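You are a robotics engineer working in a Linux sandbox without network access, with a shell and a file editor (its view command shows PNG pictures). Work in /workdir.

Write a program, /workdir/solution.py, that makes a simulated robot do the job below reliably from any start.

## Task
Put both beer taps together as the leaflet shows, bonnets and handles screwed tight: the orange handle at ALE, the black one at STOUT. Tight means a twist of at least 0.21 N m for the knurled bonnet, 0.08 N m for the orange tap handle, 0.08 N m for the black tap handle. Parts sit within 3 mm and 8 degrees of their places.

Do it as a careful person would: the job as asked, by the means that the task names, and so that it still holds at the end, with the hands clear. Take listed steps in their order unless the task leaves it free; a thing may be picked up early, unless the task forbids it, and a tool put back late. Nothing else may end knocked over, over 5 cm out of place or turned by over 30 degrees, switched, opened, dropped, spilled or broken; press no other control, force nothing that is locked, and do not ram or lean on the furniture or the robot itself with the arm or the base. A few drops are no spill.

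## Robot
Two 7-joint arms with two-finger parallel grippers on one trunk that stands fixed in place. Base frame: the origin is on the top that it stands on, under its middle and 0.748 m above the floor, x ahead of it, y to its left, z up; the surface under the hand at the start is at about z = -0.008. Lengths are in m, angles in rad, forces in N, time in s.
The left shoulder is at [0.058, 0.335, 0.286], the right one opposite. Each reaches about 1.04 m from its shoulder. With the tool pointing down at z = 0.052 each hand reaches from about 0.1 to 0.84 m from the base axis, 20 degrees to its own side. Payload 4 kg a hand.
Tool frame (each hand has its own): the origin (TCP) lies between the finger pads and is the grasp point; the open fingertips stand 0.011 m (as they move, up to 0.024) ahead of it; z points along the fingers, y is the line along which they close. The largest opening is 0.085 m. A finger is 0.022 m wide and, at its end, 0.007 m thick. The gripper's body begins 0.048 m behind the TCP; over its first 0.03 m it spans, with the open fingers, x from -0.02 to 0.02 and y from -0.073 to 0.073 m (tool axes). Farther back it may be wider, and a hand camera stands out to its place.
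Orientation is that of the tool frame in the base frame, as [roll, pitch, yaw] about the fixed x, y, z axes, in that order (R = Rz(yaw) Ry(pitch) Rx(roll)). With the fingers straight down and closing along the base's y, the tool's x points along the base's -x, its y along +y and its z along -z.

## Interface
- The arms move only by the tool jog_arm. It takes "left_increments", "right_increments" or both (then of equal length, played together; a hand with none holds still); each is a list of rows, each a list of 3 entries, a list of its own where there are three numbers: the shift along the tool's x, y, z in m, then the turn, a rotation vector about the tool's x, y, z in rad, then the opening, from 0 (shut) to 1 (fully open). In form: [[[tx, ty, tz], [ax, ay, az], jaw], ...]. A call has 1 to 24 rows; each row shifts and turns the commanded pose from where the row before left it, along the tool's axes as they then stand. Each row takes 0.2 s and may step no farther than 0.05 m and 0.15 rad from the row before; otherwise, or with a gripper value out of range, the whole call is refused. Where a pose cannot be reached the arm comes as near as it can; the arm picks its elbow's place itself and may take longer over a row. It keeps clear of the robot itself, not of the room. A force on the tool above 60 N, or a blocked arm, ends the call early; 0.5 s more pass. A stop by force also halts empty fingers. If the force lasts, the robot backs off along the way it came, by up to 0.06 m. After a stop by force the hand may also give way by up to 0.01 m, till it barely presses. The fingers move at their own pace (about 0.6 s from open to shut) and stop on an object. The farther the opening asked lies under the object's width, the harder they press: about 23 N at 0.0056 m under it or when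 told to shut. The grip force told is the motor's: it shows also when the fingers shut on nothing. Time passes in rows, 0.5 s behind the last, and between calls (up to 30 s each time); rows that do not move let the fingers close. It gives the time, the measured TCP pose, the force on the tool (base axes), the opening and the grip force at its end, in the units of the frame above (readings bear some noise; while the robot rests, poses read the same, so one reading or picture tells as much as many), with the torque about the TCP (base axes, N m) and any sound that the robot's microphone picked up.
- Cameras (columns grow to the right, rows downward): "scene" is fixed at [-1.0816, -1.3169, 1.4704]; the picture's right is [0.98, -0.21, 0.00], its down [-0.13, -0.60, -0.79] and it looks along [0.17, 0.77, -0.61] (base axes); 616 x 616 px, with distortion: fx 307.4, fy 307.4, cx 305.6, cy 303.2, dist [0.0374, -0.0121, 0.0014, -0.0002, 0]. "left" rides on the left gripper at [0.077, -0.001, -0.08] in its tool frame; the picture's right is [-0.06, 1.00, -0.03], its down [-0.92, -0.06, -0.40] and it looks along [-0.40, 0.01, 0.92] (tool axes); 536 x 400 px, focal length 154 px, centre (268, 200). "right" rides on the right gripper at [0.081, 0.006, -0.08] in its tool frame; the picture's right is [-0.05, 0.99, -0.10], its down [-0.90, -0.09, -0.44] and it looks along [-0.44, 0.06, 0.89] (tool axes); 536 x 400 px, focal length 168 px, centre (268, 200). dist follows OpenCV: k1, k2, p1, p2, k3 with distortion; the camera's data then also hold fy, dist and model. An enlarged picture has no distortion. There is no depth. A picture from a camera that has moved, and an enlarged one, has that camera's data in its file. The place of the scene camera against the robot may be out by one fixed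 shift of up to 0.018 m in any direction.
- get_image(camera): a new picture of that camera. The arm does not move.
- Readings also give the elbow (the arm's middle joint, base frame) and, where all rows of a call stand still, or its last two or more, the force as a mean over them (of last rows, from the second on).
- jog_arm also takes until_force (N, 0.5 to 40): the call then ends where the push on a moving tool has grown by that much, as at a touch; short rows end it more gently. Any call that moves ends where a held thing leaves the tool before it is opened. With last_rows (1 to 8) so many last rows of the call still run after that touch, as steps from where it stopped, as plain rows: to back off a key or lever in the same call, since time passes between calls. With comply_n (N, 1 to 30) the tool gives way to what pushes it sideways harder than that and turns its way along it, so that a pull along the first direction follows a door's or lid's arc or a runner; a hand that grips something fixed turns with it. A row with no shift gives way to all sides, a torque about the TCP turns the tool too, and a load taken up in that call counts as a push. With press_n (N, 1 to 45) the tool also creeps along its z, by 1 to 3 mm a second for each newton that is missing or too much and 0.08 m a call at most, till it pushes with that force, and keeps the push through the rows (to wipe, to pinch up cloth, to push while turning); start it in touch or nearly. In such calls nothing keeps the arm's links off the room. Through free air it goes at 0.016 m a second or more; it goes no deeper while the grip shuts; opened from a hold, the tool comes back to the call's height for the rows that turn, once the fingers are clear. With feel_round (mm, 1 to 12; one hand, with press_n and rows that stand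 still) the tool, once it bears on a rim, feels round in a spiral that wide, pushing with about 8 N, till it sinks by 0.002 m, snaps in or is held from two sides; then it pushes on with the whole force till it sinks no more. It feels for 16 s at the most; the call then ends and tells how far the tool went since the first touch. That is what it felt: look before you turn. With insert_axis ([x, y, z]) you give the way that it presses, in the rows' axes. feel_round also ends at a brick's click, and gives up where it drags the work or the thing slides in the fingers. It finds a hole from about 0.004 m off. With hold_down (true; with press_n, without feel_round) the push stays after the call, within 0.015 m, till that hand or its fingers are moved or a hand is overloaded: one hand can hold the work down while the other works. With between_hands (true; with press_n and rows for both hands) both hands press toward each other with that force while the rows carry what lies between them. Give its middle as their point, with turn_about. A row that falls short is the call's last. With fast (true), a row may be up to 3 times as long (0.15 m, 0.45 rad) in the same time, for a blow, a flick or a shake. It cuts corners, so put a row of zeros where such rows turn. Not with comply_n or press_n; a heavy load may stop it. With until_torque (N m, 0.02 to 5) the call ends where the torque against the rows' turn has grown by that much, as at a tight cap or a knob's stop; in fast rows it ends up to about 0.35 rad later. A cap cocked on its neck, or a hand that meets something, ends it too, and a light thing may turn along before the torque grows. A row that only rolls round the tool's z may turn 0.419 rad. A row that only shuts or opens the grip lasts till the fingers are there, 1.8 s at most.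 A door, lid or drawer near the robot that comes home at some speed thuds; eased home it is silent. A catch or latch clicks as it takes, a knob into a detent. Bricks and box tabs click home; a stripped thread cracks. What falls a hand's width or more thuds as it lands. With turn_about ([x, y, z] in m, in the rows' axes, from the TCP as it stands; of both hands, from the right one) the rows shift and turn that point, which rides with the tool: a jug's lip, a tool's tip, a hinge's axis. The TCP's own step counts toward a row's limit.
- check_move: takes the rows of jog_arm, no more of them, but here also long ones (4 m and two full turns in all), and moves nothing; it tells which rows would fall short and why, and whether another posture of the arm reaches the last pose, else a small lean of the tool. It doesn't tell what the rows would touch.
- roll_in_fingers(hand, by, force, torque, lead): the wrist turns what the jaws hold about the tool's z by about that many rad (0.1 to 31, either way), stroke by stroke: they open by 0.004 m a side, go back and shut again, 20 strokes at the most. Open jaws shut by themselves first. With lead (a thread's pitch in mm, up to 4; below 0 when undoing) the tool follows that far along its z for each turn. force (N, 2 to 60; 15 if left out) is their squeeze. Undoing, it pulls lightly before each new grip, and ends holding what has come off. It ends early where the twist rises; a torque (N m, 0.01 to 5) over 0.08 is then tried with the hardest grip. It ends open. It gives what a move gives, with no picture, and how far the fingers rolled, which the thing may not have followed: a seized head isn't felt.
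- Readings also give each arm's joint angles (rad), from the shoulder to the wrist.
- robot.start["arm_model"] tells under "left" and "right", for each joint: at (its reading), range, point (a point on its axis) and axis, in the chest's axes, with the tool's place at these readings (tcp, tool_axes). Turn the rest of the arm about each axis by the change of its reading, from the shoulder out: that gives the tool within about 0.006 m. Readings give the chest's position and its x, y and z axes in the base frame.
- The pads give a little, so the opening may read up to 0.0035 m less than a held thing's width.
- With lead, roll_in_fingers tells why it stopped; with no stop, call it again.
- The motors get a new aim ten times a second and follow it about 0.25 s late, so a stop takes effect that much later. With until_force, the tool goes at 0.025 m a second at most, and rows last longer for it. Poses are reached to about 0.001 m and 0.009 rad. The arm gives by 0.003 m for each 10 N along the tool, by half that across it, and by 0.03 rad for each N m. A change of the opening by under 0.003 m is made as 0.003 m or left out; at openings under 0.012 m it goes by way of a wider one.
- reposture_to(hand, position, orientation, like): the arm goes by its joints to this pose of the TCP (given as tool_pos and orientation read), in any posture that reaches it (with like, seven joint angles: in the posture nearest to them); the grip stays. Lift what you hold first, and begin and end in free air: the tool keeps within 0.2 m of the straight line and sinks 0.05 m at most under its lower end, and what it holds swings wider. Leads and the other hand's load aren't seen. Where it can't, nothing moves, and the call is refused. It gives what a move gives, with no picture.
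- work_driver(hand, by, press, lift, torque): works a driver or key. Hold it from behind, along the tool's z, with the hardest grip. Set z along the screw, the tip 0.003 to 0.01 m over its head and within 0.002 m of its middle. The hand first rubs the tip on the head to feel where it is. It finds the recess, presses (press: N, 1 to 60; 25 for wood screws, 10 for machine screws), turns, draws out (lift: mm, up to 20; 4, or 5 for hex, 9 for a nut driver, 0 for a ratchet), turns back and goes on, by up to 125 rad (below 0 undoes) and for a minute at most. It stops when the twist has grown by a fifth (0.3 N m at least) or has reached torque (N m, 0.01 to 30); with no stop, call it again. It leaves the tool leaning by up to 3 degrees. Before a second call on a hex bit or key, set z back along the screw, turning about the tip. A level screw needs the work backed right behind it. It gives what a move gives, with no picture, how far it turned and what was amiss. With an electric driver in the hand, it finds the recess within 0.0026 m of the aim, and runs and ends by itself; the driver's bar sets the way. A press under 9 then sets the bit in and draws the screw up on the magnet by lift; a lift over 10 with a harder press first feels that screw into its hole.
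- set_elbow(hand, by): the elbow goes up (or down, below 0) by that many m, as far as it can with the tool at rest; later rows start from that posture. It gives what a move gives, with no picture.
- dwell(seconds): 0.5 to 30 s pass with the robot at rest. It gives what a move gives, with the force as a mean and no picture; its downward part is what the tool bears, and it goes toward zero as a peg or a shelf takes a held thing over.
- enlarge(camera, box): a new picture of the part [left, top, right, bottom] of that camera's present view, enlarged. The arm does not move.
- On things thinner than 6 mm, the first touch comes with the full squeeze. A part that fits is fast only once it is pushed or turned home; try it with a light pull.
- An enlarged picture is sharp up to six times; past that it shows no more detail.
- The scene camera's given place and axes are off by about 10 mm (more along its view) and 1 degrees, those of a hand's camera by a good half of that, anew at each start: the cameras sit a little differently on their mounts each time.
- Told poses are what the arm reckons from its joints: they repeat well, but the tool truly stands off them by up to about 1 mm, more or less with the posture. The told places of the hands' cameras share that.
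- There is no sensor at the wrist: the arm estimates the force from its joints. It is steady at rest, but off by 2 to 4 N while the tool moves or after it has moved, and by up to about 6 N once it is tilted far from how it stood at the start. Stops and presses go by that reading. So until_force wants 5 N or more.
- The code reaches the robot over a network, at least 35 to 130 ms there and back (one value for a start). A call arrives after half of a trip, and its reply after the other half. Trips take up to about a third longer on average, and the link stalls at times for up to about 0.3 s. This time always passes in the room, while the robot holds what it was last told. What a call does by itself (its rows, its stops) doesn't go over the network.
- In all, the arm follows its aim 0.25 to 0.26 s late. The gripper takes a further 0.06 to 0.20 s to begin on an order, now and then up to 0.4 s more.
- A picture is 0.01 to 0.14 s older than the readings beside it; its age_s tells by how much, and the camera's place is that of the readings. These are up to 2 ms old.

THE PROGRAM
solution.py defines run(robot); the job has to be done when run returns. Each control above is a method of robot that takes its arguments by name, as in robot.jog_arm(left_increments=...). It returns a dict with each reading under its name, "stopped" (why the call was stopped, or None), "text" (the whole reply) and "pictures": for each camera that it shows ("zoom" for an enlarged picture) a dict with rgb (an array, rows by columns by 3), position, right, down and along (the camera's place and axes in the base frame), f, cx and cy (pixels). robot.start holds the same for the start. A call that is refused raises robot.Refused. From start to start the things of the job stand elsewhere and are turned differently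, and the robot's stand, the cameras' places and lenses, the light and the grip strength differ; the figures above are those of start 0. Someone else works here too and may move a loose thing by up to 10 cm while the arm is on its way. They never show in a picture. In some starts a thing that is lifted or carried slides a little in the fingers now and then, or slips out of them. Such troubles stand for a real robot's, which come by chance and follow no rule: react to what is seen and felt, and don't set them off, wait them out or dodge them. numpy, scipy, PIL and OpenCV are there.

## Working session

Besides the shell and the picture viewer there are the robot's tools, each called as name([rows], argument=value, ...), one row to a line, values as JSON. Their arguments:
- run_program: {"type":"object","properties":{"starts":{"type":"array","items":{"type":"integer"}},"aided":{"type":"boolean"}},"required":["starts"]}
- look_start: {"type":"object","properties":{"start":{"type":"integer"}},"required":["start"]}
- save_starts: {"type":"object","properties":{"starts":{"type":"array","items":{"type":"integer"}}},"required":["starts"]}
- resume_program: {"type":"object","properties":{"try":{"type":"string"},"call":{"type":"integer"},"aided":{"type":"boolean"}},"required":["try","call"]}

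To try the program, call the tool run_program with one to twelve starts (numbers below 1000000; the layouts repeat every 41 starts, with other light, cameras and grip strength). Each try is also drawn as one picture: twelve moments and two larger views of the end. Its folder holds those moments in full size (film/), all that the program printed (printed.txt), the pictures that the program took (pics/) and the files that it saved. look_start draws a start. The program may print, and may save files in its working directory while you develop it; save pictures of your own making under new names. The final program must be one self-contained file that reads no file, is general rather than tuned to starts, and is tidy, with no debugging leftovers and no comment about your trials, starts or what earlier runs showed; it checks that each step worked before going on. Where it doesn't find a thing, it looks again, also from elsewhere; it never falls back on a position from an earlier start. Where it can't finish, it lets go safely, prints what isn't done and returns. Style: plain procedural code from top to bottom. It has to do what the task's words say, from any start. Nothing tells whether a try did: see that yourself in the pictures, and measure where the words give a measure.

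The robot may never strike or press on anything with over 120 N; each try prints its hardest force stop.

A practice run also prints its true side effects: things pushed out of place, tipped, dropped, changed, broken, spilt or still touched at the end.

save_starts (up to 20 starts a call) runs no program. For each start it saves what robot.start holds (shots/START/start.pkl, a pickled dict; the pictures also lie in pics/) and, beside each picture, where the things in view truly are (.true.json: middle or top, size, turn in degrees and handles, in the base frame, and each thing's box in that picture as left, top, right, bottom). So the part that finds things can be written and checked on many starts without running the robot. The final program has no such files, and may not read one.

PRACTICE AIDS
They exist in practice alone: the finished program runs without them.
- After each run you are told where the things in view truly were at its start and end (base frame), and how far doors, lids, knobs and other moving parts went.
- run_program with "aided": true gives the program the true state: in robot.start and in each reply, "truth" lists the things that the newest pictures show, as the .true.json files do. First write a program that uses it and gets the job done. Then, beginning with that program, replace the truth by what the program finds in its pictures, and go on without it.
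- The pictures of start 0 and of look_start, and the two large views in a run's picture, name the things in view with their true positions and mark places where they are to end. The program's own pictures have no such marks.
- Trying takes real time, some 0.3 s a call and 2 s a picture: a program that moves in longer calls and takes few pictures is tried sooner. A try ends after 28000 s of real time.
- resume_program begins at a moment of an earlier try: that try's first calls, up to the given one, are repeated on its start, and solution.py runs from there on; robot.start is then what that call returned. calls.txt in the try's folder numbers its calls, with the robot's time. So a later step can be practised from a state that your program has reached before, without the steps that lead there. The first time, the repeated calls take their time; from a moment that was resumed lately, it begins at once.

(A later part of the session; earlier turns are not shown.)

```bash
cd /workdir && cat src/h_grip.py
```

```text
# ---------------------------------------------------------------- taking hold

# Where a part can be held, best first: the height on its axis, its width there and how far
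# the fingertips reach past that spot (mm), and the fingers' angle to the axis (degrees).
HANDLE_HOLDS = [(36, 26.5, 12, 0), (-12, 20.5, 7, 90), (0, 22.5, 7, 90), (-28, 19, 7, 90), (-42, 19, 7, 90)]
HOLDS = {
    "lever": [(12, 7.8, 8, 0), (25, 7.8, 5, 0), (7, 7.8, 3.5, 90), (-11.5, 13.6, 5, 90)],
    "washer": [(0, 19.7, 3, meeting) for meeting in (0, 180, 90)],
    "bonnet": [(0, 29.2, 4, meeting) for meeting in (0, 180, 90)],
    "collar": [(0, 18.1, 3.4, meeting) for meeting in (0, 180, 90)],
    "orange handle": HANDLE_HOLDS,
    "black handle": HANDLE_HOLDS,
}

# How high the middle of a part stands over the tap's neck once it is home, in mm.
HOME = {"lever": 3.7, "washer": 2.5, "bonnet": 0.8, "collar": 12.9, "orange handle": 72.5, "black handle": 72.5}
APPROACH = 0.055


def grips(part, pointing):
    """Ways to hold a part with the tool pointing about this way, each with a way to draw back."""
    place, axis = part.pose[0], part.pose[1][:, 2]
    level = unit(np.cross(Z + 1e-6 * X, axis))
    frame = np.column_stack([np.cross(level, axis), level, axis])
    asides, shares = ((0, -7, 7), (1, 0.65, 0.3, 0)) if part.kind in RINGS else ((0,), (1, 0.7, 0.4))
    found = []
    for tilt, spin in product(range(-165, 181, 15), range(0, 360, 15)):
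        axes = frame @ turn(np.radians(spin) * Z) @ DOWN @ turn(np.radians(tilt) * Y)
        lean = angle(axes[:, 2], pointing)
        ways = [-axes[:, 2], -pointing] if lean > 0.1 else [-pointing]
        if part.kind in BOARD_SEAT:
            ways = [axis if angle(axis, -pointing) < 0.8 else -pointing]
        for rank, (at, width, depth, meeting) in enumerate(HOLDS[part.kind]):
            askew = abs(abs(tilt) - meeting)
            if lean > 0.85 or askew > (0 if part.kind in HANDLES and not meeting else 45):
                continue
            for aside, share in product(asides, shares):
                spot = np.array([aside * MM, 0, fingertip(width * part.size) - share * depth * part.size])
                pose = place + at * part.size * axis - axes @ spot, axes
                cost = 0.3 * rank + askew / 20 + 2 * lean + abs(aside) / 8 + 2 * (1 - share)
                found += [Record(pose=pose, width=width * part.size, gap=width * part.size + play * MM,
                                 way=way, cost=cost + (14 - play) / 10) for way in ways for play in (14, 7)]
    return found


def as_load(part, pose):
    """A part in the axes of the tool that holds it; a plain ring has its top toward the hand."""
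    place, axes = compose(invert(pose), part.pose)
    if part.kind in ("washer", "collar") and axes[2, 2] > 0:
        axes = axes @ turn(np.pi * X)
    return placed(part, (place, axes))


def heading_over(job, arm, tap, load):
    """The axes in which a hand can bring its load down on a tap; None if it can't."""
    if angle(load.pose[1][:, 2], -Z) > (0.2 if load.kind in HANDLES else 0.85):
        return None
    headings = tap.pose[1] @ turn(np.radians(range(0, 360, 180 if load.kind == "lever" else 10))[:, None] * Z)
    place = tap.pose[0] + (HOME[load.kind] + 6) * job.size * Z
    places, axes = stacked([compose((place, heading), invert(load.pose)) for heading in headings])
    spare = np.minimum(slack(arm.hand, places, axes), slack(arm.hand, places + 0.07 * Z, axes))
    room = clearance(arm.hand, scenery(job) + job.keep_out, places, axes, 0.04)
    rolls = posture(arm.hand, places, axes)[0][:, 6]
    wanted = -2.6 if load.kind in TIGHT else np.clip(wrist_roll(job, arm), -1.5, 1.5)
    cost = np.where((spare > 0.08) & (room > 2 * MM), np.abs(rolls - wanted) - 400 * np.minimum(room, 0.006), 99)
    return headings[cost.argmin()] if cost.min() < 99 else None


def free_grips(job, arm, part, pointing, solids):
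    """The grips on a part that an arm can reach and that leave room for its hand, cheapest first."""
    options = grips(part, pointing)
    if not options:
        return
    places, axes = stacked([grip.pose for grip in options])
    hovers = places + APPROACH * np.array([grip.way for grip in options])
    spare = np.minimum(slack(arm.hand, places, axes), slack(arm.hand, hovers, axes))
    costs = np.array([grip.cost for grip in options]) + 3 * np.maximum(0.25 - spare, 0)
    costs += 0.02 * np.abs(posture(arm.hand, places, axes)[0][:, 6])
    for hand, (place, turned) in job.failed_grips:
        alike = np.sum(axes * turned, axis=(1, 2)) > 2.7
        costs += (hand == arm.hand) * (length(places - place) < 0.04) * (0.7 + 1.5 * alike)
    order = [k for k in np.argsort(costs, kind="stable") if spare[k] > 0.06]
    for first in range(0, len(order), 120):
        some, room = order[first:first + 120], {}
        for gap in {options[k].gap for k in some}:
            same = [k for k in some if options[k].gap == gap]
            room.update(zip(same, clearance(arm.hand, solids, places[same], axes[same], gap)))
        yield from (Record(**{**vars(options[k]), "cost": costs[k]}) for k in some if room[k] > 0.7 * MM)


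def best_grip(job, arm, part, tap=None, pointing=-Z):
    """The surest grip with a clear way to it; with a tap, one in which the part can go on that tap."""
    solids = scenery(job, part) + job.keep_out
    if job.arms[OTHER[arm.hand]].load:
        solids = obstacles(job, arm)
    backs = np.array([0.004, 0.012, 0.024, 0.038, APPROACH])[:, None]
    (body, radius), best = spine(part), None
    for grip in free_grips(job, arm, part, pointing, solids):
        if best and grip.cost >= best.cost:
            break
        place, axes = grip.pose
        steps = np.vstack([backs * grip.way, APPROACH * grip.way + backs[2::2] * Z])
        room = clearance(arm.hand, solids, place + steps, np.array([axes] * len(steps)), grip.gap).min()
        if (room < MM or distance(job.fixed, part.pose[0] + steps[1:]).min() < 5 * MM
                or clearance(arm.hand, solids, *stacked([grip.pose]), grip.width + 1.5 * MM) < 0.7 * MM):
            continue
        eye = place + APPROACH * grip.way + axes @ arm.lens.pose[0]
        grip.cost += 0.5 * max(4.5 - room / MM, 0) + 0.5 * hidden(solids, eye, part.pose[0][None])[0]
        grip.cost += 0.3 * max(radius - distance(job.fixed, body[:, None] + steps[2:]).min(), 0) / MM
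        if (not best or grip.cost < best.cost) and (
                not tap or heading_over(job, arm, tap, as_load(part, grip.pose)) is not None):
            best = grip
    return best


def still_holds(job, arm):
    if arm.load and finger_gap(job, arm) < arm.load.width - 4.5 * MM:
        print(f"The {arm.load.kind} has slipped out of the {arm.hand} hand.")
        arm.load = None
    return bool(arm.load)


def fit_load(part, view):
    """A held part fitted in its hand's view. It is taken to have slid or tipped only if that is plain."""
    place, axes = view.tool
    pad = place + 0.018 * axes[:, 2]
    across = abs(part.pose[1][:, 2] @ axes[:, 0]) > 0.8
    guesses = [(shifted(part.pose, -slide * Z), 3 * slide)
               for slide in np.arange(0, min(HALF_HEIGHT[part.kind] + 6, 28), 3) * MM]
    for tilt, aside in product((0, 0.15, -0.15, 0.3, -0.3), (0, 3, -3, 7, -7)):
        swung = pad + aside * MM * axes[:, 0], turn(tilt * axes[:, 1])
        guesses.append((compose(swung, shifted(part.pose, -pad)), 0.02 + 0.3 * abs(tilt) + 0.01 * abs(aside)))
    if across and part.kind == "lever":
        guesses += [((part.pose[0], part.pose[1] @ turn(spin * Z)), 0.02) for spin in np.arange(1, 8) * np.pi / 8]
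    freedom = [0.001, 0.001, 0.0006, 0.2 if across else 0.01, 0.05, 0.05, 0.004]
    fits = []
    for pose, doubt in guesses:
        found = fit(placed(part, pose), [view], 0.002, freedom, axes=axes)
        moved = length(found.pose[0] - pose[0])
        if not fits and found.score > 0.6 and moved < MM:
            return found
        fits.append((found.score - doubt - 12 * moved, found))
    return max(fits, key=lambda pair: pair[0])[1]


def see_load(job, arm, view):
    """Measures how a part sits in the fingers. False if it doesn't show there."""
    found = fit_load(carried(job, arm), view)
    if found.score < 0.34:
        return False
    arm.load.pose = compose(invert(tool_pose(job, arm)), found.pose)
    return True


def grasp(job, arm, part, grip):
    """Goes over a part, checks that it is still there, and shuts the fingers on it."""
    arm.gap = grip.gap
    hover = shifted(grip.pose, APPROACH * grip.way)
    job.failed_grips.append((arm.hand, grip.pose))
    if not travel(job, arm, hover, [grip.pose]):
        return False
    found = fit(part, [snap_at(job, arm, part)], 0.003, [0.003, 0.003, 0, 0.01, 0.01, 0.03, 0],
                obstacles(job, arm, part), grip.pose[1])
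    if found.seen < 0.4:
        found = part
    elif found.score < 0.65 * LEAST_SCORE[part.kind]:
        return False
    goal = shifted(grip.pose, found.pose[0] - part.pose[0])
    settle(job, arm, goal, until_force=8)
    if length(tool_pose(job, arm)[0] - goal[0]) < 2.5 * MM:
        set_gap(job, arm, 0)
        if -4.5 * MM < finger_gap(job, arm) - grip.width < 3 * MM:
            load = as_load(found, tool_pose(job, arm))
            place, axes = load.pose
            load.pose = place * [1, 0, 1], swing(axes[:, 2], unit(axes[:, 2] * [1, 0, 1])) @ axes
            load.width, arm.load = finger_gap(job, arm), load
            job.failed_grips.pop()
            return True
        set_gap(job, arm, grip.gap)
    move(job, arm, hover, 0.015)
    return False


def pick(job, arm, part, grip):
    if not grasp(job, arm, part, grip):
        return False
    forget(job, part)
    move(job, arm, shifted(arm.aim, APPROACH * grip.way), 0.007)
    return still_holds(job, arm) and see_load(job, arm, snap_at(job, arm, carried(job, arm)))


def let_go(job, arm, way=Z):
    """Opens the fingers and draws the hand back."""
    arm.load = None
    set_gap(job, arm, finger_gap(job, arm) + 0.012)
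    move(job, arm, shifted(arm.aim, 0.06 * way), 0.015)


def lay_down(job, arm):
    """Sets a hand's load on a free spot between the things on the table. A ring on edge is tipped flat."""
    anchors = np.array([thing.pose[0] for thing in job.things + [job.stand]] + [shoulder(hand) for hand in HANDS])
    spots = np.vstack([anchors + share * (anchor - anchors) for anchor in anchors for share in (0.25, 0.5)])
    spots = spots[spots[:, 0] > 0.12] * [1, 1, 0] + (job.table + 0.01) * Z
    spots, rolls = np.repeat(spots, 5, axis=0), np.tile(np.linspace(-2, 2, 5), len(spots))
    tipped = turn(0.8 * Y * (arm.load.kind in RINGS and abs(arm.load.pose[1][2, 2]) < 0.6))
    middle, held = compose((BASE[0], tipped), arm.load.pose)
    hang = middle[2] + HALF_HEIGHT[arm.load.kind] * job.size * abs(held[2, 2])
    places = spots + (hang + 0.03) * Z
    axes = rolled(arm.hand, spots, np.tile(-Z, (len(spots), 1)), rolls) @ tipped
    cost = length(spots - arm.aim[0]) - 20 * distance(scenery(job), spots, 0.09)
    cost += 9 * (slack(arm.hand, places, axes) < 0.15) + 0.1 * np.abs(rolls - wrist_roll(job, arm))
    order = np.argsort(cost)[:300]
    room = clearance(arm.hand, obstacles(job, arm), places[order], axes[order], arm.load.width, arm.load)
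    for k in order[room > 0.015][:60:6]:
        if travel(job, arm, (places[k], axes[k])) or not still_holds(job, arm):
            break
    if still_holds(job, arm):
        move(job, arm, shifted(arm.aim, (job.table + hang - arm.aim[0][2]) * Z), 0.003, until_force=6)
    let_go(job, arm)


def hand_over(job, giver, tap):
    """Passes a part to the other hand, which takes it by its top."""
    taker = job.arms[OTHER[giver.hand]]
    axis = turn(SIDE[giver.hand] * angle(giver.load.pose[1][:, 2], -Z) / 2 * X) @ Z
    spots = np.array([(0.33, 0, 0.24), (0.33, 0, 0.38), (0.3, 0, 0.46), (0.36, 0, 0.52)])
    for spot in spots[1:] if giver.load.kind in HANDLES else spots:
        poses = [compose((spot, swing(Z, axis) @ turn(spin * Z)), invert(giver.load.pose))
                 for spin in np.arange(36) * np.pi / 18]
        pose = min(poses, key=lambda pose: angle(pose[1][:, 2], axis * [1, 1, -1])
                   - 3 * min(slack(giver.hand, *pose), 0.2) + 0.05 * abs(posture(giver.hand, *pose)[0][6]))
        if not still_holds(job, giver):
            return False
        use(job, giver)
        if not travel(job, giver, pose) or not see_load(job, giver, snap_at(job, giver, carried(job, giver))):
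            continue
        part = carried(job, giver)
        grip = best_grip(job, taker, part, tap, -axis)
        if grip:
            wake(job, taker)
            if grasp(job, taker, part, grip):
                let_go(job, giver, -giver.aim[1][:, 2])
                use(job, taker)
                return still_holds(job, taker)
    return False


def tidy_up(job, arm):
    """After a mishap: puts down what is still in a hand and looks what lies where."""
    for holder in job.arms.values():
        if still_holds(job, holder):
            arm = holder
            use(job, arm)
            lay_down(job, arm)
    place = arm.aim[0]
    use(job, arm)
    look_near(job, arm, place)


def plan_pick(job, parts, tap):
    """The cheapest choice of part, arm and grip; None if there is no grip on any of the parts."""
    plans = []
    for part, arm in product(parts, job.arms.values()):
        passed_on = part.kind in (*HANDLES, "lever") and is_lying(part)
        passed_on |= part.kind == "bonnet" and part.pose[1][2, 2] < -0.7
        grip = best_grip(job, arm, part, None if passed_on else tap)
        if grip:
            far = length(part.pose[0] - shoulder(arm.hand))
            plans.append(Record(part=part, arm=arm, grip=grip, passed_on=passed_on,
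                                cost=grip.cost + 0.3 * arm.parked + 8 * max(far - 0.55, 0)))
    return min(plans, key=lambda plan: plan.cost, default=None)


def inspect(job, arm, part):
    """Measures a part closely. If it is gone, looks for it round about."""
    found = fit_part(job, part, close_views(job, arm, part, 0.45))
    if found.score < 0.8 * LEAST_SCORE[part.kind]:
        forget(job, part)
        job.empty_places.append(part.pose[0])
        look_near(job, arm, part.pose[0])
        return False
    place, axes = found.pose
    upright = np.sign(axes[2, 2]) * Z
    part.pose = place, swing(axes[:, 2], upright) @ axes if angle(axes[:, 2], upright) < 0.04 else axes
    move_wall_back(job, part)
    return True


def take(job, parts, tap):
    """Picks up one of some parts after a close look. Gives the arm that holds it, if any."""
    plan = plan_pick(job, parts, tap)
    if not plan:
        return None
    use(job, plan.arm)
    plan = inspect(job, plan.arm, plan.part) and plan_pick(job, [plan.part], tap)
    if not plan:
        return None
    use(job, plan.arm)
    if pick(job, plan.arm, plan.part, plan.grip):
        if not (tap and plan.passed_on):
            return plan.arm
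        if hand_over(job, plan.arm, tap):
            return job.arms[OTHER[plan.arm.hand]]
    if not among(plan.part, job.things):
        tidy_up(job, plan.arm)
    return None


def ways_out(job, part):
    """The shifts along which a part can slide, those that end in the open first."""
    solids, body = scenery(job, part), spine(part)[0] - MM * Z
    if part.kind in RINGS:
        body = part.pose[0] + circle(0.8 * RADIUS[part.kind] * part.size, 0, 8)[0] @ part.pose[1].T * [1, 1, 0]
    steps = np.linspace(0.1, 1, 10)[:, None]
    least = min(distance(solids, body).min() - 0.3 * MM, 0.5 * MM)
    shifts = [shift for far in (0.025, 0.05, 0.11) for shift in circle(far, 0, 12)[0]
              if distance(solids, body[:, None] + steps * shift).min() > least]
    column = part.pose[0] + np.array([0.015, 0.045, 0.075])[:, None] * Z
    return sorted(shifts, key=lambda shift: 0.2 * length(part.pose[0] + shift - job.stand.pose[0]) + length(shift)
                  - 2 * distance(solids, body + shift, 0.02).min()
                  - distance(solids + job.keep_out[1:], column + shift, 0.1).sum())


def passable(arm, solids, places, axes, gap, by):
    """Which of some poses a hand can leave along a straight way."""
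    free = np.arange(len(places))
    for step in np.linspace(0, 1, 6):
        free = free[slack(arm.hand, (places + step * by)[free], axes[free]) > 0.08]
        free = free[clearance(arm.hand, solids, (places + step * by)[free], axes[free], gap) > 1.5 * MM]
    return free


def presses(job, part, solids):
    """Sets of poses in which the shut fingertips, or one of the open ones, can come down on a part."""
    if part.kind in RINGS:
        top = part.pose[0] + (RADIUS if is_lying(part) else HALF_HEIGHT)[part.kind] * part.size * Z
    else:
        at, width, _, _ = np.array(HOLDS[part.kind][2]) * part.size
        top = part.pose[0] + at * part.pose[1][:, 2] + width / 2 * Z
    coarse = np.array([turn(lean * way) @ turn(spin * Z) @ DOWN for lean in (0, 0.25, 0.5, 0.75, 1)
                       for way in circle(1, 0, 12 if lean else 1)[0] for spin in np.arange(12) * np.pi / 6])
    nudges = np.array(list(product((0, 1, -1), repeat=3)))
    arms = sorted(job.arms.values(), key=lambda arm: length(top - shoulder(arm.hand)))
    for (gap, side), arm in product(((0, 0), (0.08, 1), (0.08, -1)), arms):
        axes = coarse
        for spread in (0.15, 0.08, 0.04, 0):
            corner = np.clip(-8 * axes[:, 2], -1, 1) * [0.01, 0.003 if gap else 0.006, 0]
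            places = top - np.einsum("nij,nj->ni", axes, corner + [0, side * (gap / 2 + 0.0035), fingertip(gap)])
            room = np.minimum(clearance(arm.hand, solids, places, axes, gap),
                              0.1 * slack(arm.hand, places, axes) - 0.012)
            if not spread or np.sum(room > 4 * MM) > 12:
                break
            axes = (axes[np.argsort(-room)[:20], None] @ turn(spread * nudges)).reshape(-1, 3, 3)
        order = np.argsort(-np.minimum(room, 4 * MM), kind="stable")[:np.sum(room > 1.5 * MM)]
        places, axes = places[order], axes[order]
        for ways in (0 * places + Z, -axes[..., 2]):
            free = passable(arm, solids, places, axes, gap, APPROACH * ways)
            yield Record(arm=arm, gap=gap, places=places[free], axes=axes[free], ways=ways[free])


def drags(job, part):
    """Ways to drag a part under a fingertip; those that end where it can be gripped come first."""
    rest = Record(**vars(job))
    forget(rest, part)
    solids = scenery(rest) + job.keep_out[:2]
    sets, halfway = list(presses(job, part, solids)), []
    for shift in ways_out(job, part):
        drag = next((Record(arm=one.arm, gap=one.gap, pose=(one.places[k], one.axes[k]), way=one.ways[k], shift=shift)
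                     for one in sets for k in passable(one.arm, solids, one.places, one.axes, one.gap, shift)), None)
        if drag and plan_pick(rest, [placed(part, shifted(part.pose, shift))], None):
            yield drag
        elif drag:
            halfway.append(drag)
    yield from halfway


def drag_out(job, part, attempt):
    """Drags a part that can't be gripped where it lies into the open. False if there is no way to."""
    for drag in islice(drags(job, part), attempt % 3, 8):
        arm, pose = drag.arm, drag.pose
        use(job, arm)
        arm.gap = drag.gap
        if travel(job, arm, shifted(pose, APPROACH * drag.way), [pose, shifted(pose, drag.shift)]):
            if not move(job, arm, shifted(pose, 0.005 * drag.way), 0.008, until_force=8):
                move(job, arm, shifted(pose, -0.004 * Z), 0.001, until_force=6)
                jog(job, arm, [arm.aim] * 4 + straight(arm.aim, shifted(arm.aim, drag.shift), 0.006),
                    press_n=7, insert_axis=(-Z @ arm.aim[1]).tolist())
            move(job, arm, shifted(arm.aim, 0.012 * drag.way), 0.008)
            look_near(job, arm, part.pose[0] + drag.shift)
            return True
    return False


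def set_aside(job, parts):
    """Moves the first of some parts that can be gripped, and looks at the spot it has left."""
    for part in parts:
        arm = take(job, [part], None)
        if arm:
            tidy_up(job, arm)
            look_near(job, arm, part.pose[0])
            return True
    return False


def free_up(job, part, tap, attempt):
    """Makes room round a part that can't be gripped as it should: moves it, or what lies next to it."""
    arm = min(job.arms.values(), key=lambda arm: abs(length(part.pose[0] - shoulder(arm.hand)) - 0.35))
    use(job, arm)
    if not inspect(job, arm, part) or plan_pick(job, [part], tap):
        return
    if plan_pick(job, [part], None) or not drag_out(job, part, attempt):
        apart = [(distance(solids_of(other), part.pose[0], 0.06), other) for other in loose_parts(job)]
        set_aside(job, [other for far, other in sorted(apart, key=lambda pair: pair[0]) if far < 0.06])


def fetch(job, tap, kind, attempt):
    """Gets a part into a hand that can fit it on a tap. Gives that arm, if any."""
    job.wanted = kind
    if not loose_parts(job, [kind]):
        look_everywhere(job, attempt)
    for handle in HANDLES:
        if attempt and kind in RINGS and not loose_parts(job, [kind]) and handle not in job.looked_under:
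            if set_aside(job, loose_parts(job, [handle])):
                job.looked_under.append(handle)
    parts = loose_parts(job, [kind])
    if parts and not plan_pick(job, parts, tap):
        free_up(job, parts[attempt % len(parts)], tap, attempt)
    parts = loose_parts(job, [kind])
    return take(job, [part for part in parts if sits_on(tap, part)] or parts, tap)
```

```bash
cd /workdir && cat src/a_head.py src/c_arms.py
```

```text
"""Puts two beer taps together: levers, washers, bonnets, collars, then handles.

Things are found by fitting their outlines to the edges in the hand cameras'
pictures. Lengths are in m unless a table says mm; a pose is (position, axes).
"""
from functools import lru_cache
from itertools import islice, product
from types import SimpleNamespace as Record

import cv2
import numpy as np
from scipy.fft import fft2, ifft2
from scipy.optimize import least_squares
from scipy.spatial.transform import Rotation

MM = 0.001
X, Y, Z = np.eye(3)
HANDS = ("left", "right")
SIDE = {"left": 1, "right": -1}
OTHER = {"left": "right", "right": "left"}
DOWN = np.diag([-1.0, 1.0, -1.0])
WIDEST = 0.085


# ---------------------------------------------------------------- geometry

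def unit(v):
    return v / np.maximum(np.linalg.norm(v, axis=-1, keepdims=True), 1e-12)


def length(v):
    return np.linalg.norm(v, axis=-1)


def turn(vector):
    return Rotation.from_rotvec(vector).as_matrix()


def turn_between(axes, other):
    """The rotation vector, in the first axes, that leads to the other axes."""
    return Rotation.from_matrix(axes.T @ other).as_rotvec()


def angle(a, b):
    return np.arctan2(length(np.cross(a, b)), np.sum(a * b, axis=-1))


def angle_about(axis, a, b):
    return np.arctan2(np.sum(np.cross(a, b) * axis, axis=-1), np.sum(a * b, axis=-1))


def swing(a, b):
    """The shortest rotation from one direction to another."""
    axis = np.cross(a, b)
    if length(axis) < 1e-9:
        axis = np.cross(a, X if abs(a[0]) < 0.9 else Y)
    return turn(unit(axis) * angle(a, b))


def compose(a, b):
    return a[0] + a[1] @ b[0], a[1] @ b[1]


def invert(a):
    return -a[1].T @ a[0], a[1].T


def shifted(pose, by):
    return pose[0] + by, pose[1]


def placed(thing, pose):
    return Record(**{**vars(thing), "pose": pose})


def among(thing, things):
    return any(thing is other for other in things)


def box(pose, low, high, size=MM):
    """A solid is (middle, axes, half sizes, whether it is a cylinder)."""
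    low, high = np.array(low) * size, np.array(high) * size
    return pose[0] + pose[1] @ (low + high) / 2, pose[1], np.abs(high - low) / 2, False


def rod(pose, start, end, radius, size=MM):
    a, b = (pose[0] + pose[1] @ np.array(p) * size for p in (start, end))
    half = np.array([radius * size, radius * size, length(b - a) / 2])
    return (a + b) / 2, swing(Z, unit(b - a)), half, True


def distance(solids, points, limit=0.03):
    """Signed distance from each point to the nearest solid, up to a limit."""
    flat = points.reshape(-1, 3)
    best = np.full(len(flat), limit)
    low, high = flat.min(axis=0, initial=9), flat.max(axis=0, initial=-9)
    for middle, axes, half, is_round in solids:
        extent = np.abs(axes) @ half + limit
        if np.any(middle + extent < low) or np.any(middle - extent > high):
            continue
        near = np.flatnonzero(np.abs(flat[:, 2] - middle[2]) < extent[2])
        for k in (0, 1):
            near = near[np.abs(flat[near, k] - middle[k]) < extent[k]]
        local = np.abs((flat[near] - middle) @ axes)
        out = local - half
        if is_round:
            out[:, 0] = np.hypot(local[:, 0], local[:, 1]) - half[0]
            out[:, 1] = -1
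        found = length(np.maximum(out, 0)) + np.minimum(out.max(axis=1), 0)
        best[near] = np.minimum(best[near], found)
    return best.reshape(points.shape[:-1])


def hidden(solids, eye, points):
    """For each point, whether a solid lies between it and the eye."""
    if not solids:
        return np.zeros(len(points), bool)
    middle, axes, half, is_round = (np.array(column) for column in zip(*solids))
    start = np.einsum("si,sij->sj", eye - middle, axes)[:, None]
    ray = (points - eye) @ axes + 1e-12
    a, b = (-half[:, None] - start) / ray, (half[:, None] - start) / ray
    enter, leave = np.minimum(a, b).max(axis=2), np.maximum(a, b).min(axis=2)
    square = np.sum(ray[..., :2] ** 2, axis=2)
    nearest = -np.sum(ray[..., :2] * start[..., :2], axis=2) / square
    chord = nearest ** 2 - (np.sum(start[..., :2] ** 2, axis=2) - half[:, :1] ** 2) / square
    chord = np.where(is_round[:, None], np.sqrt(np.maximum(chord, 0)), np.inf)
    enter, leave = np.maximum(enter, nearest - chord), np.minimum(leave, nearest + chord)
    short_of = 1 - 3 * MM / length(points - eye)
    return np.any((enter > 0) & (enter < np.minimum(leave, short_of)), axis=0)


# ---------------------------------------------------------------- the arms

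UPPER_ARM, FOREARM, WRIST_TO_TCP = 0.4208, 0.3143, 0.3095


def shoulder(hand):
    return np.array([0.06, 0.33 * SIDE[hand], 0.2858])


def posture(hand, place, axes):
    """Joint angles and elbow with which an arm reaches tool poses, elbow up.

    The angles are those of the left arm; the right one's rolling joints read negated.
    """
    pointing = axes[..., 2]
    span = place - WRIST_TO_TCP * pointing - shoulder(hand)
    far = np.clip(length(span), 0.12, UPPER_ARM + FOREARM - 1e-6)
    out = unit(span * [1, 1, 0])
    lean = angle(span, Z) - np.arccos((UPPER_ARM ** 2 + far ** 2 - FOREARM ** 2) / (2 * UPPER_ARM * far))
    upper = np.sin(lean)[..., None] * out + np.cos(lean)[..., None] * Z
    fore = unit(span - UPPER_ARM * upper)
    hinge = unit(np.cross(fore, pointing))
    joints = [-np.arctan2(out[..., 1], out[..., 0]), lean, 0 * lean, angle(upper, fore),
              angle_about(fore, np.cross(Z, out), hinge), angle(fore, pointing),
              angle_about(pointing, hinge, -axes[..., 1])]
    return np.stack(joints, axis=-1), shoulder(hand) + UPPER_ARM * upper


def slack(hand, place, axes):
    """How far, in rad, the arm stays from its nearest joint stop at tool poses."""
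    joints = posture(hand, place, axes)[0]
    low = np.array([-2.4, -1.5, -1.0, 0.4, -2.6, 0.12, -3.1])
    high = np.array([2.4, 2.1, 1.0, 2.53, 2.6, 2.02, 3.1])
    return np.minimum(joints - low, high - joints).min(axis=-1)


def rolled(hand, place, pointing, roll):
    """Tool axes that point as asked, with the last joint at this roll."""
    sideways = unit(np.cross(pointing, [0.6, 0.0, 0.8]))
    axes = np.stack([np.cross(sideways, pointing), sideways, pointing], axis=-1)
    to_go = roll - posture(hand, place, axes)[0][..., 6]
    return axes @ turn(to_go[..., None] * Z)


def tool_pose(job, arm):
    return (np.array(job.reading[arm.hand + "_tool_pos"]),
            Rotation.from_euler("xyz", job.reading[arm.hand + "_orientation"]).as_matrix())


def finger_gap(job, arm):
    return job.reading[arm.hand + "_finger_gap"]


def wrist_roll(job, arm):
    return SIDE[arm.hand] * job.reading[arm.hand + "_joint angles"][6]


def carried(job, arm):
    """The part in a hand, with its pose in the base frame."""
    return placed(arm.load, compose(tool_pose(job, arm), arm.load.pose))


def arm_solids(job, arm):
    pose = tool_pose(job, arm)
    elbow = np.array(job.reading[arm.hand + "_elbow"])
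    wrist = pose[0] - WRIST_TO_TCP * pose[1][:, 2]
    links = [rod(BASE, a, b + 0.05 * unit(b - a), 0.055, 1)
             for a, b in ((shoulder(arm.hand), elbow), (elbow, wrist))]
    return links + hand_solids(pose, finger_gap(job, arm))


def scenery(job, but=None):
    things = [thing for thing in job.things if thing is not but]
    return job.fixed + [solid for thing in things for solid in solids_of(thing)]


def obstacles(job, arm, but=None):
    return scenery(job, but) + job.keep_out + arm_solids(job, job.arms[OTHER[arm.hand]])


def clearance(hand, solids, places, axes, gap, load=None):
    """Least distance from the hand, its load and the forearm to the solids, for each pose."""
    balls = hand_balls(gap)
    if load:
        middles, radius = spine(load)
        balls = np.vstack([balls, np.column_stack([middles, np.full(len(middles), radius)])])
    points = places[:, None] + balls[:, :3] @ axes.transpose(0, 2, 1)
    wrist = places[:, None] - np.linspace(0.125, WRIST_TO_TCP, 7)[:, None] * axes[:, None, :, 2]
    elbow = posture(hand, places, axes)[1][:, None]
    forearm = wrist[:, -1:] + np.linspace(0, 1, 8)[:, None] * (elbow - wrist[:, -1:])
    return np.hstack([distance(solids, points, 0.04) - balls[:, 3], distance(solids, wrist, 0.07) - 0.044,
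                      distance(solids, forearm, 0.085) - 0.058]).min(axis=1)


def stacked(poses):
    return np.array([pose[0] for pose in poses]), np.array([pose[1] for pose in poses])


def straight(start, goal, step=0.045):
    """Poses, a row apart, on the straight way from one pose to another."""
    turning = turn_between(start[1], goal[1])
    count = int(max(length(goal[0] - start[0]) / step, length(turning) / 0.14)) + 1
    return [(start[0] + t * (goal[0] - start[0]), start[1] @ turn(t * turning))
            for t in np.arange(1, count + 1) / count]


def rows_for(arm, poses):
    opening = float(np.clip(arm.gap / WIDEST, 0, 1))
    return [[(a[1].T @ (b[0] - a[0])).tolist(), turn_between(a[1], b[1]).tolist(), opening]
            for a, b in zip([arm.aim] + poses, poses)]


def catch_up(job, arm):
    """Takes the hand's measured pose as its aim, after the robot has steered by itself."""
    place, axes = tool_pose(job, arm)
    arm.aim = place, axes if length(turn_between(axes, arm.aim[1])) > 0.007 else arm.aim[1]


def jog(job, arm, poses, **options):
    """Takes a hand through poses that lie a row apart. Tells why it stopped early, if it did."""
    for first in range(0, len(poses), 24):
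        some = poses[first:first + 24]
        job.reading = job.robot.jog_arm(**{arm.hand + "_increments": rows_for(arm, some)}, **options)
        arm.aim, reached = some[-1], tool_pose(job, arm)
        short = (length(reached[0] - arm.aim[0]) > 8 * MM
                 or length(turn_between(reached[1], arm.aim[1])) > 0.05)
        if short or job.reading["stopped"] or "press_n" in options:
            catch_up(job, arm)
        if job.reading["stopped"] or (short and "press_n" not in options):
            return job.reading["stopped"] or "fell short"
    return None


def move(job, arm, goal, step=0.045, **options):
    return jog(job, arm, straight(arm.aim, goal, step) + [goal], **options)


def settle(job, arm, goal, tip=BASE[0], **options):
    """Eases a hand to a pose and takes out what a tip on it misses its place by."""
    catch_up(job, arm)
    stop = move(job, arm, goal, 0.008, **options)
    for _ in range(3):
        place, axes = tool_pose(job, arm)
        miss = place + axes @ tip - goal[0] - goal[1] @ tip
        if stop or length(miss) < 0.45 * MM:
            break
        arm.aim = shifted(goal, miss)
        stop = move(job, arm, goal)
    return stop


def set_gap(job, arm, gap):
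    arm.gap = gap
    jog(job, arm, [arm.aim] * 2)


def crossing(job, arm, start, goal, curved):
    """Poses from one pose to another on which neither wrist nor elbow meets its stop; None if one would."""
    t = np.linspace(0, 1, 400)[:, None]
    places = start[0] + t * (goal[0] - start[0])
    if curved:
        out = (places - shoulder(arm.hand)) * [1, 1, 0]
        radius = length(out[0]) + t * (length(out[-1]) - length(out[0]))
        places += unit(out) * (radius + curved * np.sin(np.pi * t)) - out
    first, last = (posture(arm.hand, *pose)[0][6] for pose in (start, goal))
    first += 2 * np.pi * round((wrist_roll(job, arm) - first) / (2 * np.pi))
    pointing = unit(start[1][:, 2] + t * (goal[1][:, 2] - start[1][:, 2]))
    axes = rolled(arm.hand, places, pointing, first + t[:, 0] * (last - first))
    twists = Rotation.from_matrix(axes[:-1].transpose(0, 2, 1) @ axes[1:]).magnitude()
    rows = np.maximum(length(np.diff(places, axis=0)) / 0.04, twists / 0.12)
    total = np.cumsum(rows)
    marks = np.linspace(0, total[-1], int(total[-1]) + 2)[1:-1]
    poses = [(places[k], axes[k]) for k in np.searchsorted(total, marks)] + [goal]
    bends = posture(arm.hand, *stacked(poses))[0][:, 3]
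    return poses if rows.max() < 0.24 and bends.min() > 0.38 and bends.max() < 2.52 else None


def lifted(hand, pose, height):
    """A pose raised to a height, and drawn in where the arm is too short for that."""
    place = pose[0] + max(height - pose[0][2], 0) * Z
    span = place - WRIST_TO_TCP * pose[1][:, 2] - shoulder(hand)
    too_far = length(span[:2]) - np.sqrt(max(0.717 ** 2 - span[2] ** 2, 0))
    return place - max(too_far, 0) * unit(span * [1, 1, 0]), pose[1]


def side_step(room, pose):
    """The pose beside another from which a hand can rise most freely."""
    def tightness(shift):
        way = [shifted(pose, t * shift) for t in steps] + [shifted(pose, shift + 0.15 * t * Z) for t in steps]
        return np.sum(np.maximum(1 - room(way) / 0.016, 0) ** 4) + length(shift)

    steps = np.linspace(0.1, 1, 10)
    shifts = [aside + up * far * Z for far in (0.015, 0.035, 0.07) for aside in circle(far, 0, 12)[0] for up in (0, 1)]
    return shifted(pose, min([0 * Z] + shifts, key=tightness))


def routes(job, arm, goal):
    """Ways to a pose, up, across and down, that clear everything: the lowest first, then those with side steps."""
    def room(poses):
        return clearance(arm.hand, solids, *stacked(poses), max(arm.gap, finger_gap(job, arm)), arm.load)

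    def least_room(poses):
        return room([pose for a, b in zip(poses, poses[1:]) for pose in straight(a, b, 0.01)]).min()

    solids = obstacles(job, arm)
    at_ends = room([arm.aim, goal]).min() - 1.5 * MM
    for stepping, margin in ((False, 5 * MM), (True, 2 * MM)):
        start, end = (side_step(room, pose) if stepping else pose for pose in (arm.aim, goal))
        for height in np.arange(np.clip(min(start[0][2], end[0][2]), 0.1, 0.5), 0.56, 0.045):
            up, over = lifted(arm.hand, start, height), lifted(arm.hand, end, height)
            if min(least_room([arm.aim, start, up]), least_room([over, end, goal])) < min(at_ends, margin):
                continue
            for curved in (0, 0.001, 0.08, -0.08):
                across = crossing(job, arm, up, over, curved)
                if across and least_room([up] + across) > 12 * MM:
                    way = straight(start, up) + across + straight(over, end)
                    yield straight(arm.aim, start, 0.008) + way + straight(end, goal, 0.008) if stepping else way


def can_follow(job, arm, poses):
    every = -(-len(poses) // 22)
    rows = rows_for(arm, poses[:-2][::every] + poses[-2:])
    try:
        return "fall short" not in job.robot.check_move(**{arm.hand + "_increments": rows})["text"]
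    except job.robot.Refused:
        return False


def raise_elbow(job, arm):
    """Brings an elbow that has wandered aside back to the top, where the plans expect it."""
    if length(posture(arm.hand, *tool_pose(job, arm))[1] - job.reading[arm.hand + "_elbow"]) > 0.05:
        try:
            job.reading = job.robot.set_elbow(hand=arm.hand, by=0.1)
        except job.robot.Refused:
            return
        catch_up(job, arm)


def travel(job, arm, goal, onward=()):
    """Takes a hand to a pose by a clear way, if the poses onward are in reach too."""
    raise_elbow(job, arm)
    for poses in islice(routes(job, arm, goal), 3):
        if can_follow(job, arm, poses + list(onward)):
            return not jog(job, arm, poses + [goal] * 2)
    return False


def reposture(job, arm, pose):
    """Goes to a pose by the joints, into the posture with the elbow up."""
    like = posture(arm.hand, *pose)[0] * np.resize([SIDE[arm.hand], 1], 7)
    try:
        job.reading = job.robot.reposture_to(
            hand=arm.hand, position=pose[0].tolist(), like=like.tolist(),
            orientation=Rotation.from_matrix(pose[1]).as_euler("xyz").tolist())
    except job.robot.Refused:
        return travel(job, arm, pose)
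    arm.aim = tool_pose(job, arm)
    return not job.reading["stopped"]


def ready_pose(arm):
    place = np.array([0.33, 0.22 * SIDE[arm.hand], 0.39])
    return place, rolled(arm.hand, place, -Z, 0.0)


def park(job, arm):
    """Lifts an arm high over its own column, out of the other's way."""
    if not arm.parked:
        travel(job, arm, ready_pose(arm))
        place = np.array([0.31, 0.33 * SIDE[arm.hand], 0.7])
        arm.parked = reposture(job, arm, (place, rolled(arm.hand, place, unit(X - Z), 0.0)))


def wake(job, arm):
    if arm.parked:
        arm.parked = not reposture(job, arm, ready_pose(arm))


def use(job, arm):
    park(job, job.arms[OTHER[arm.hand]])
    wake(job, arm)
```

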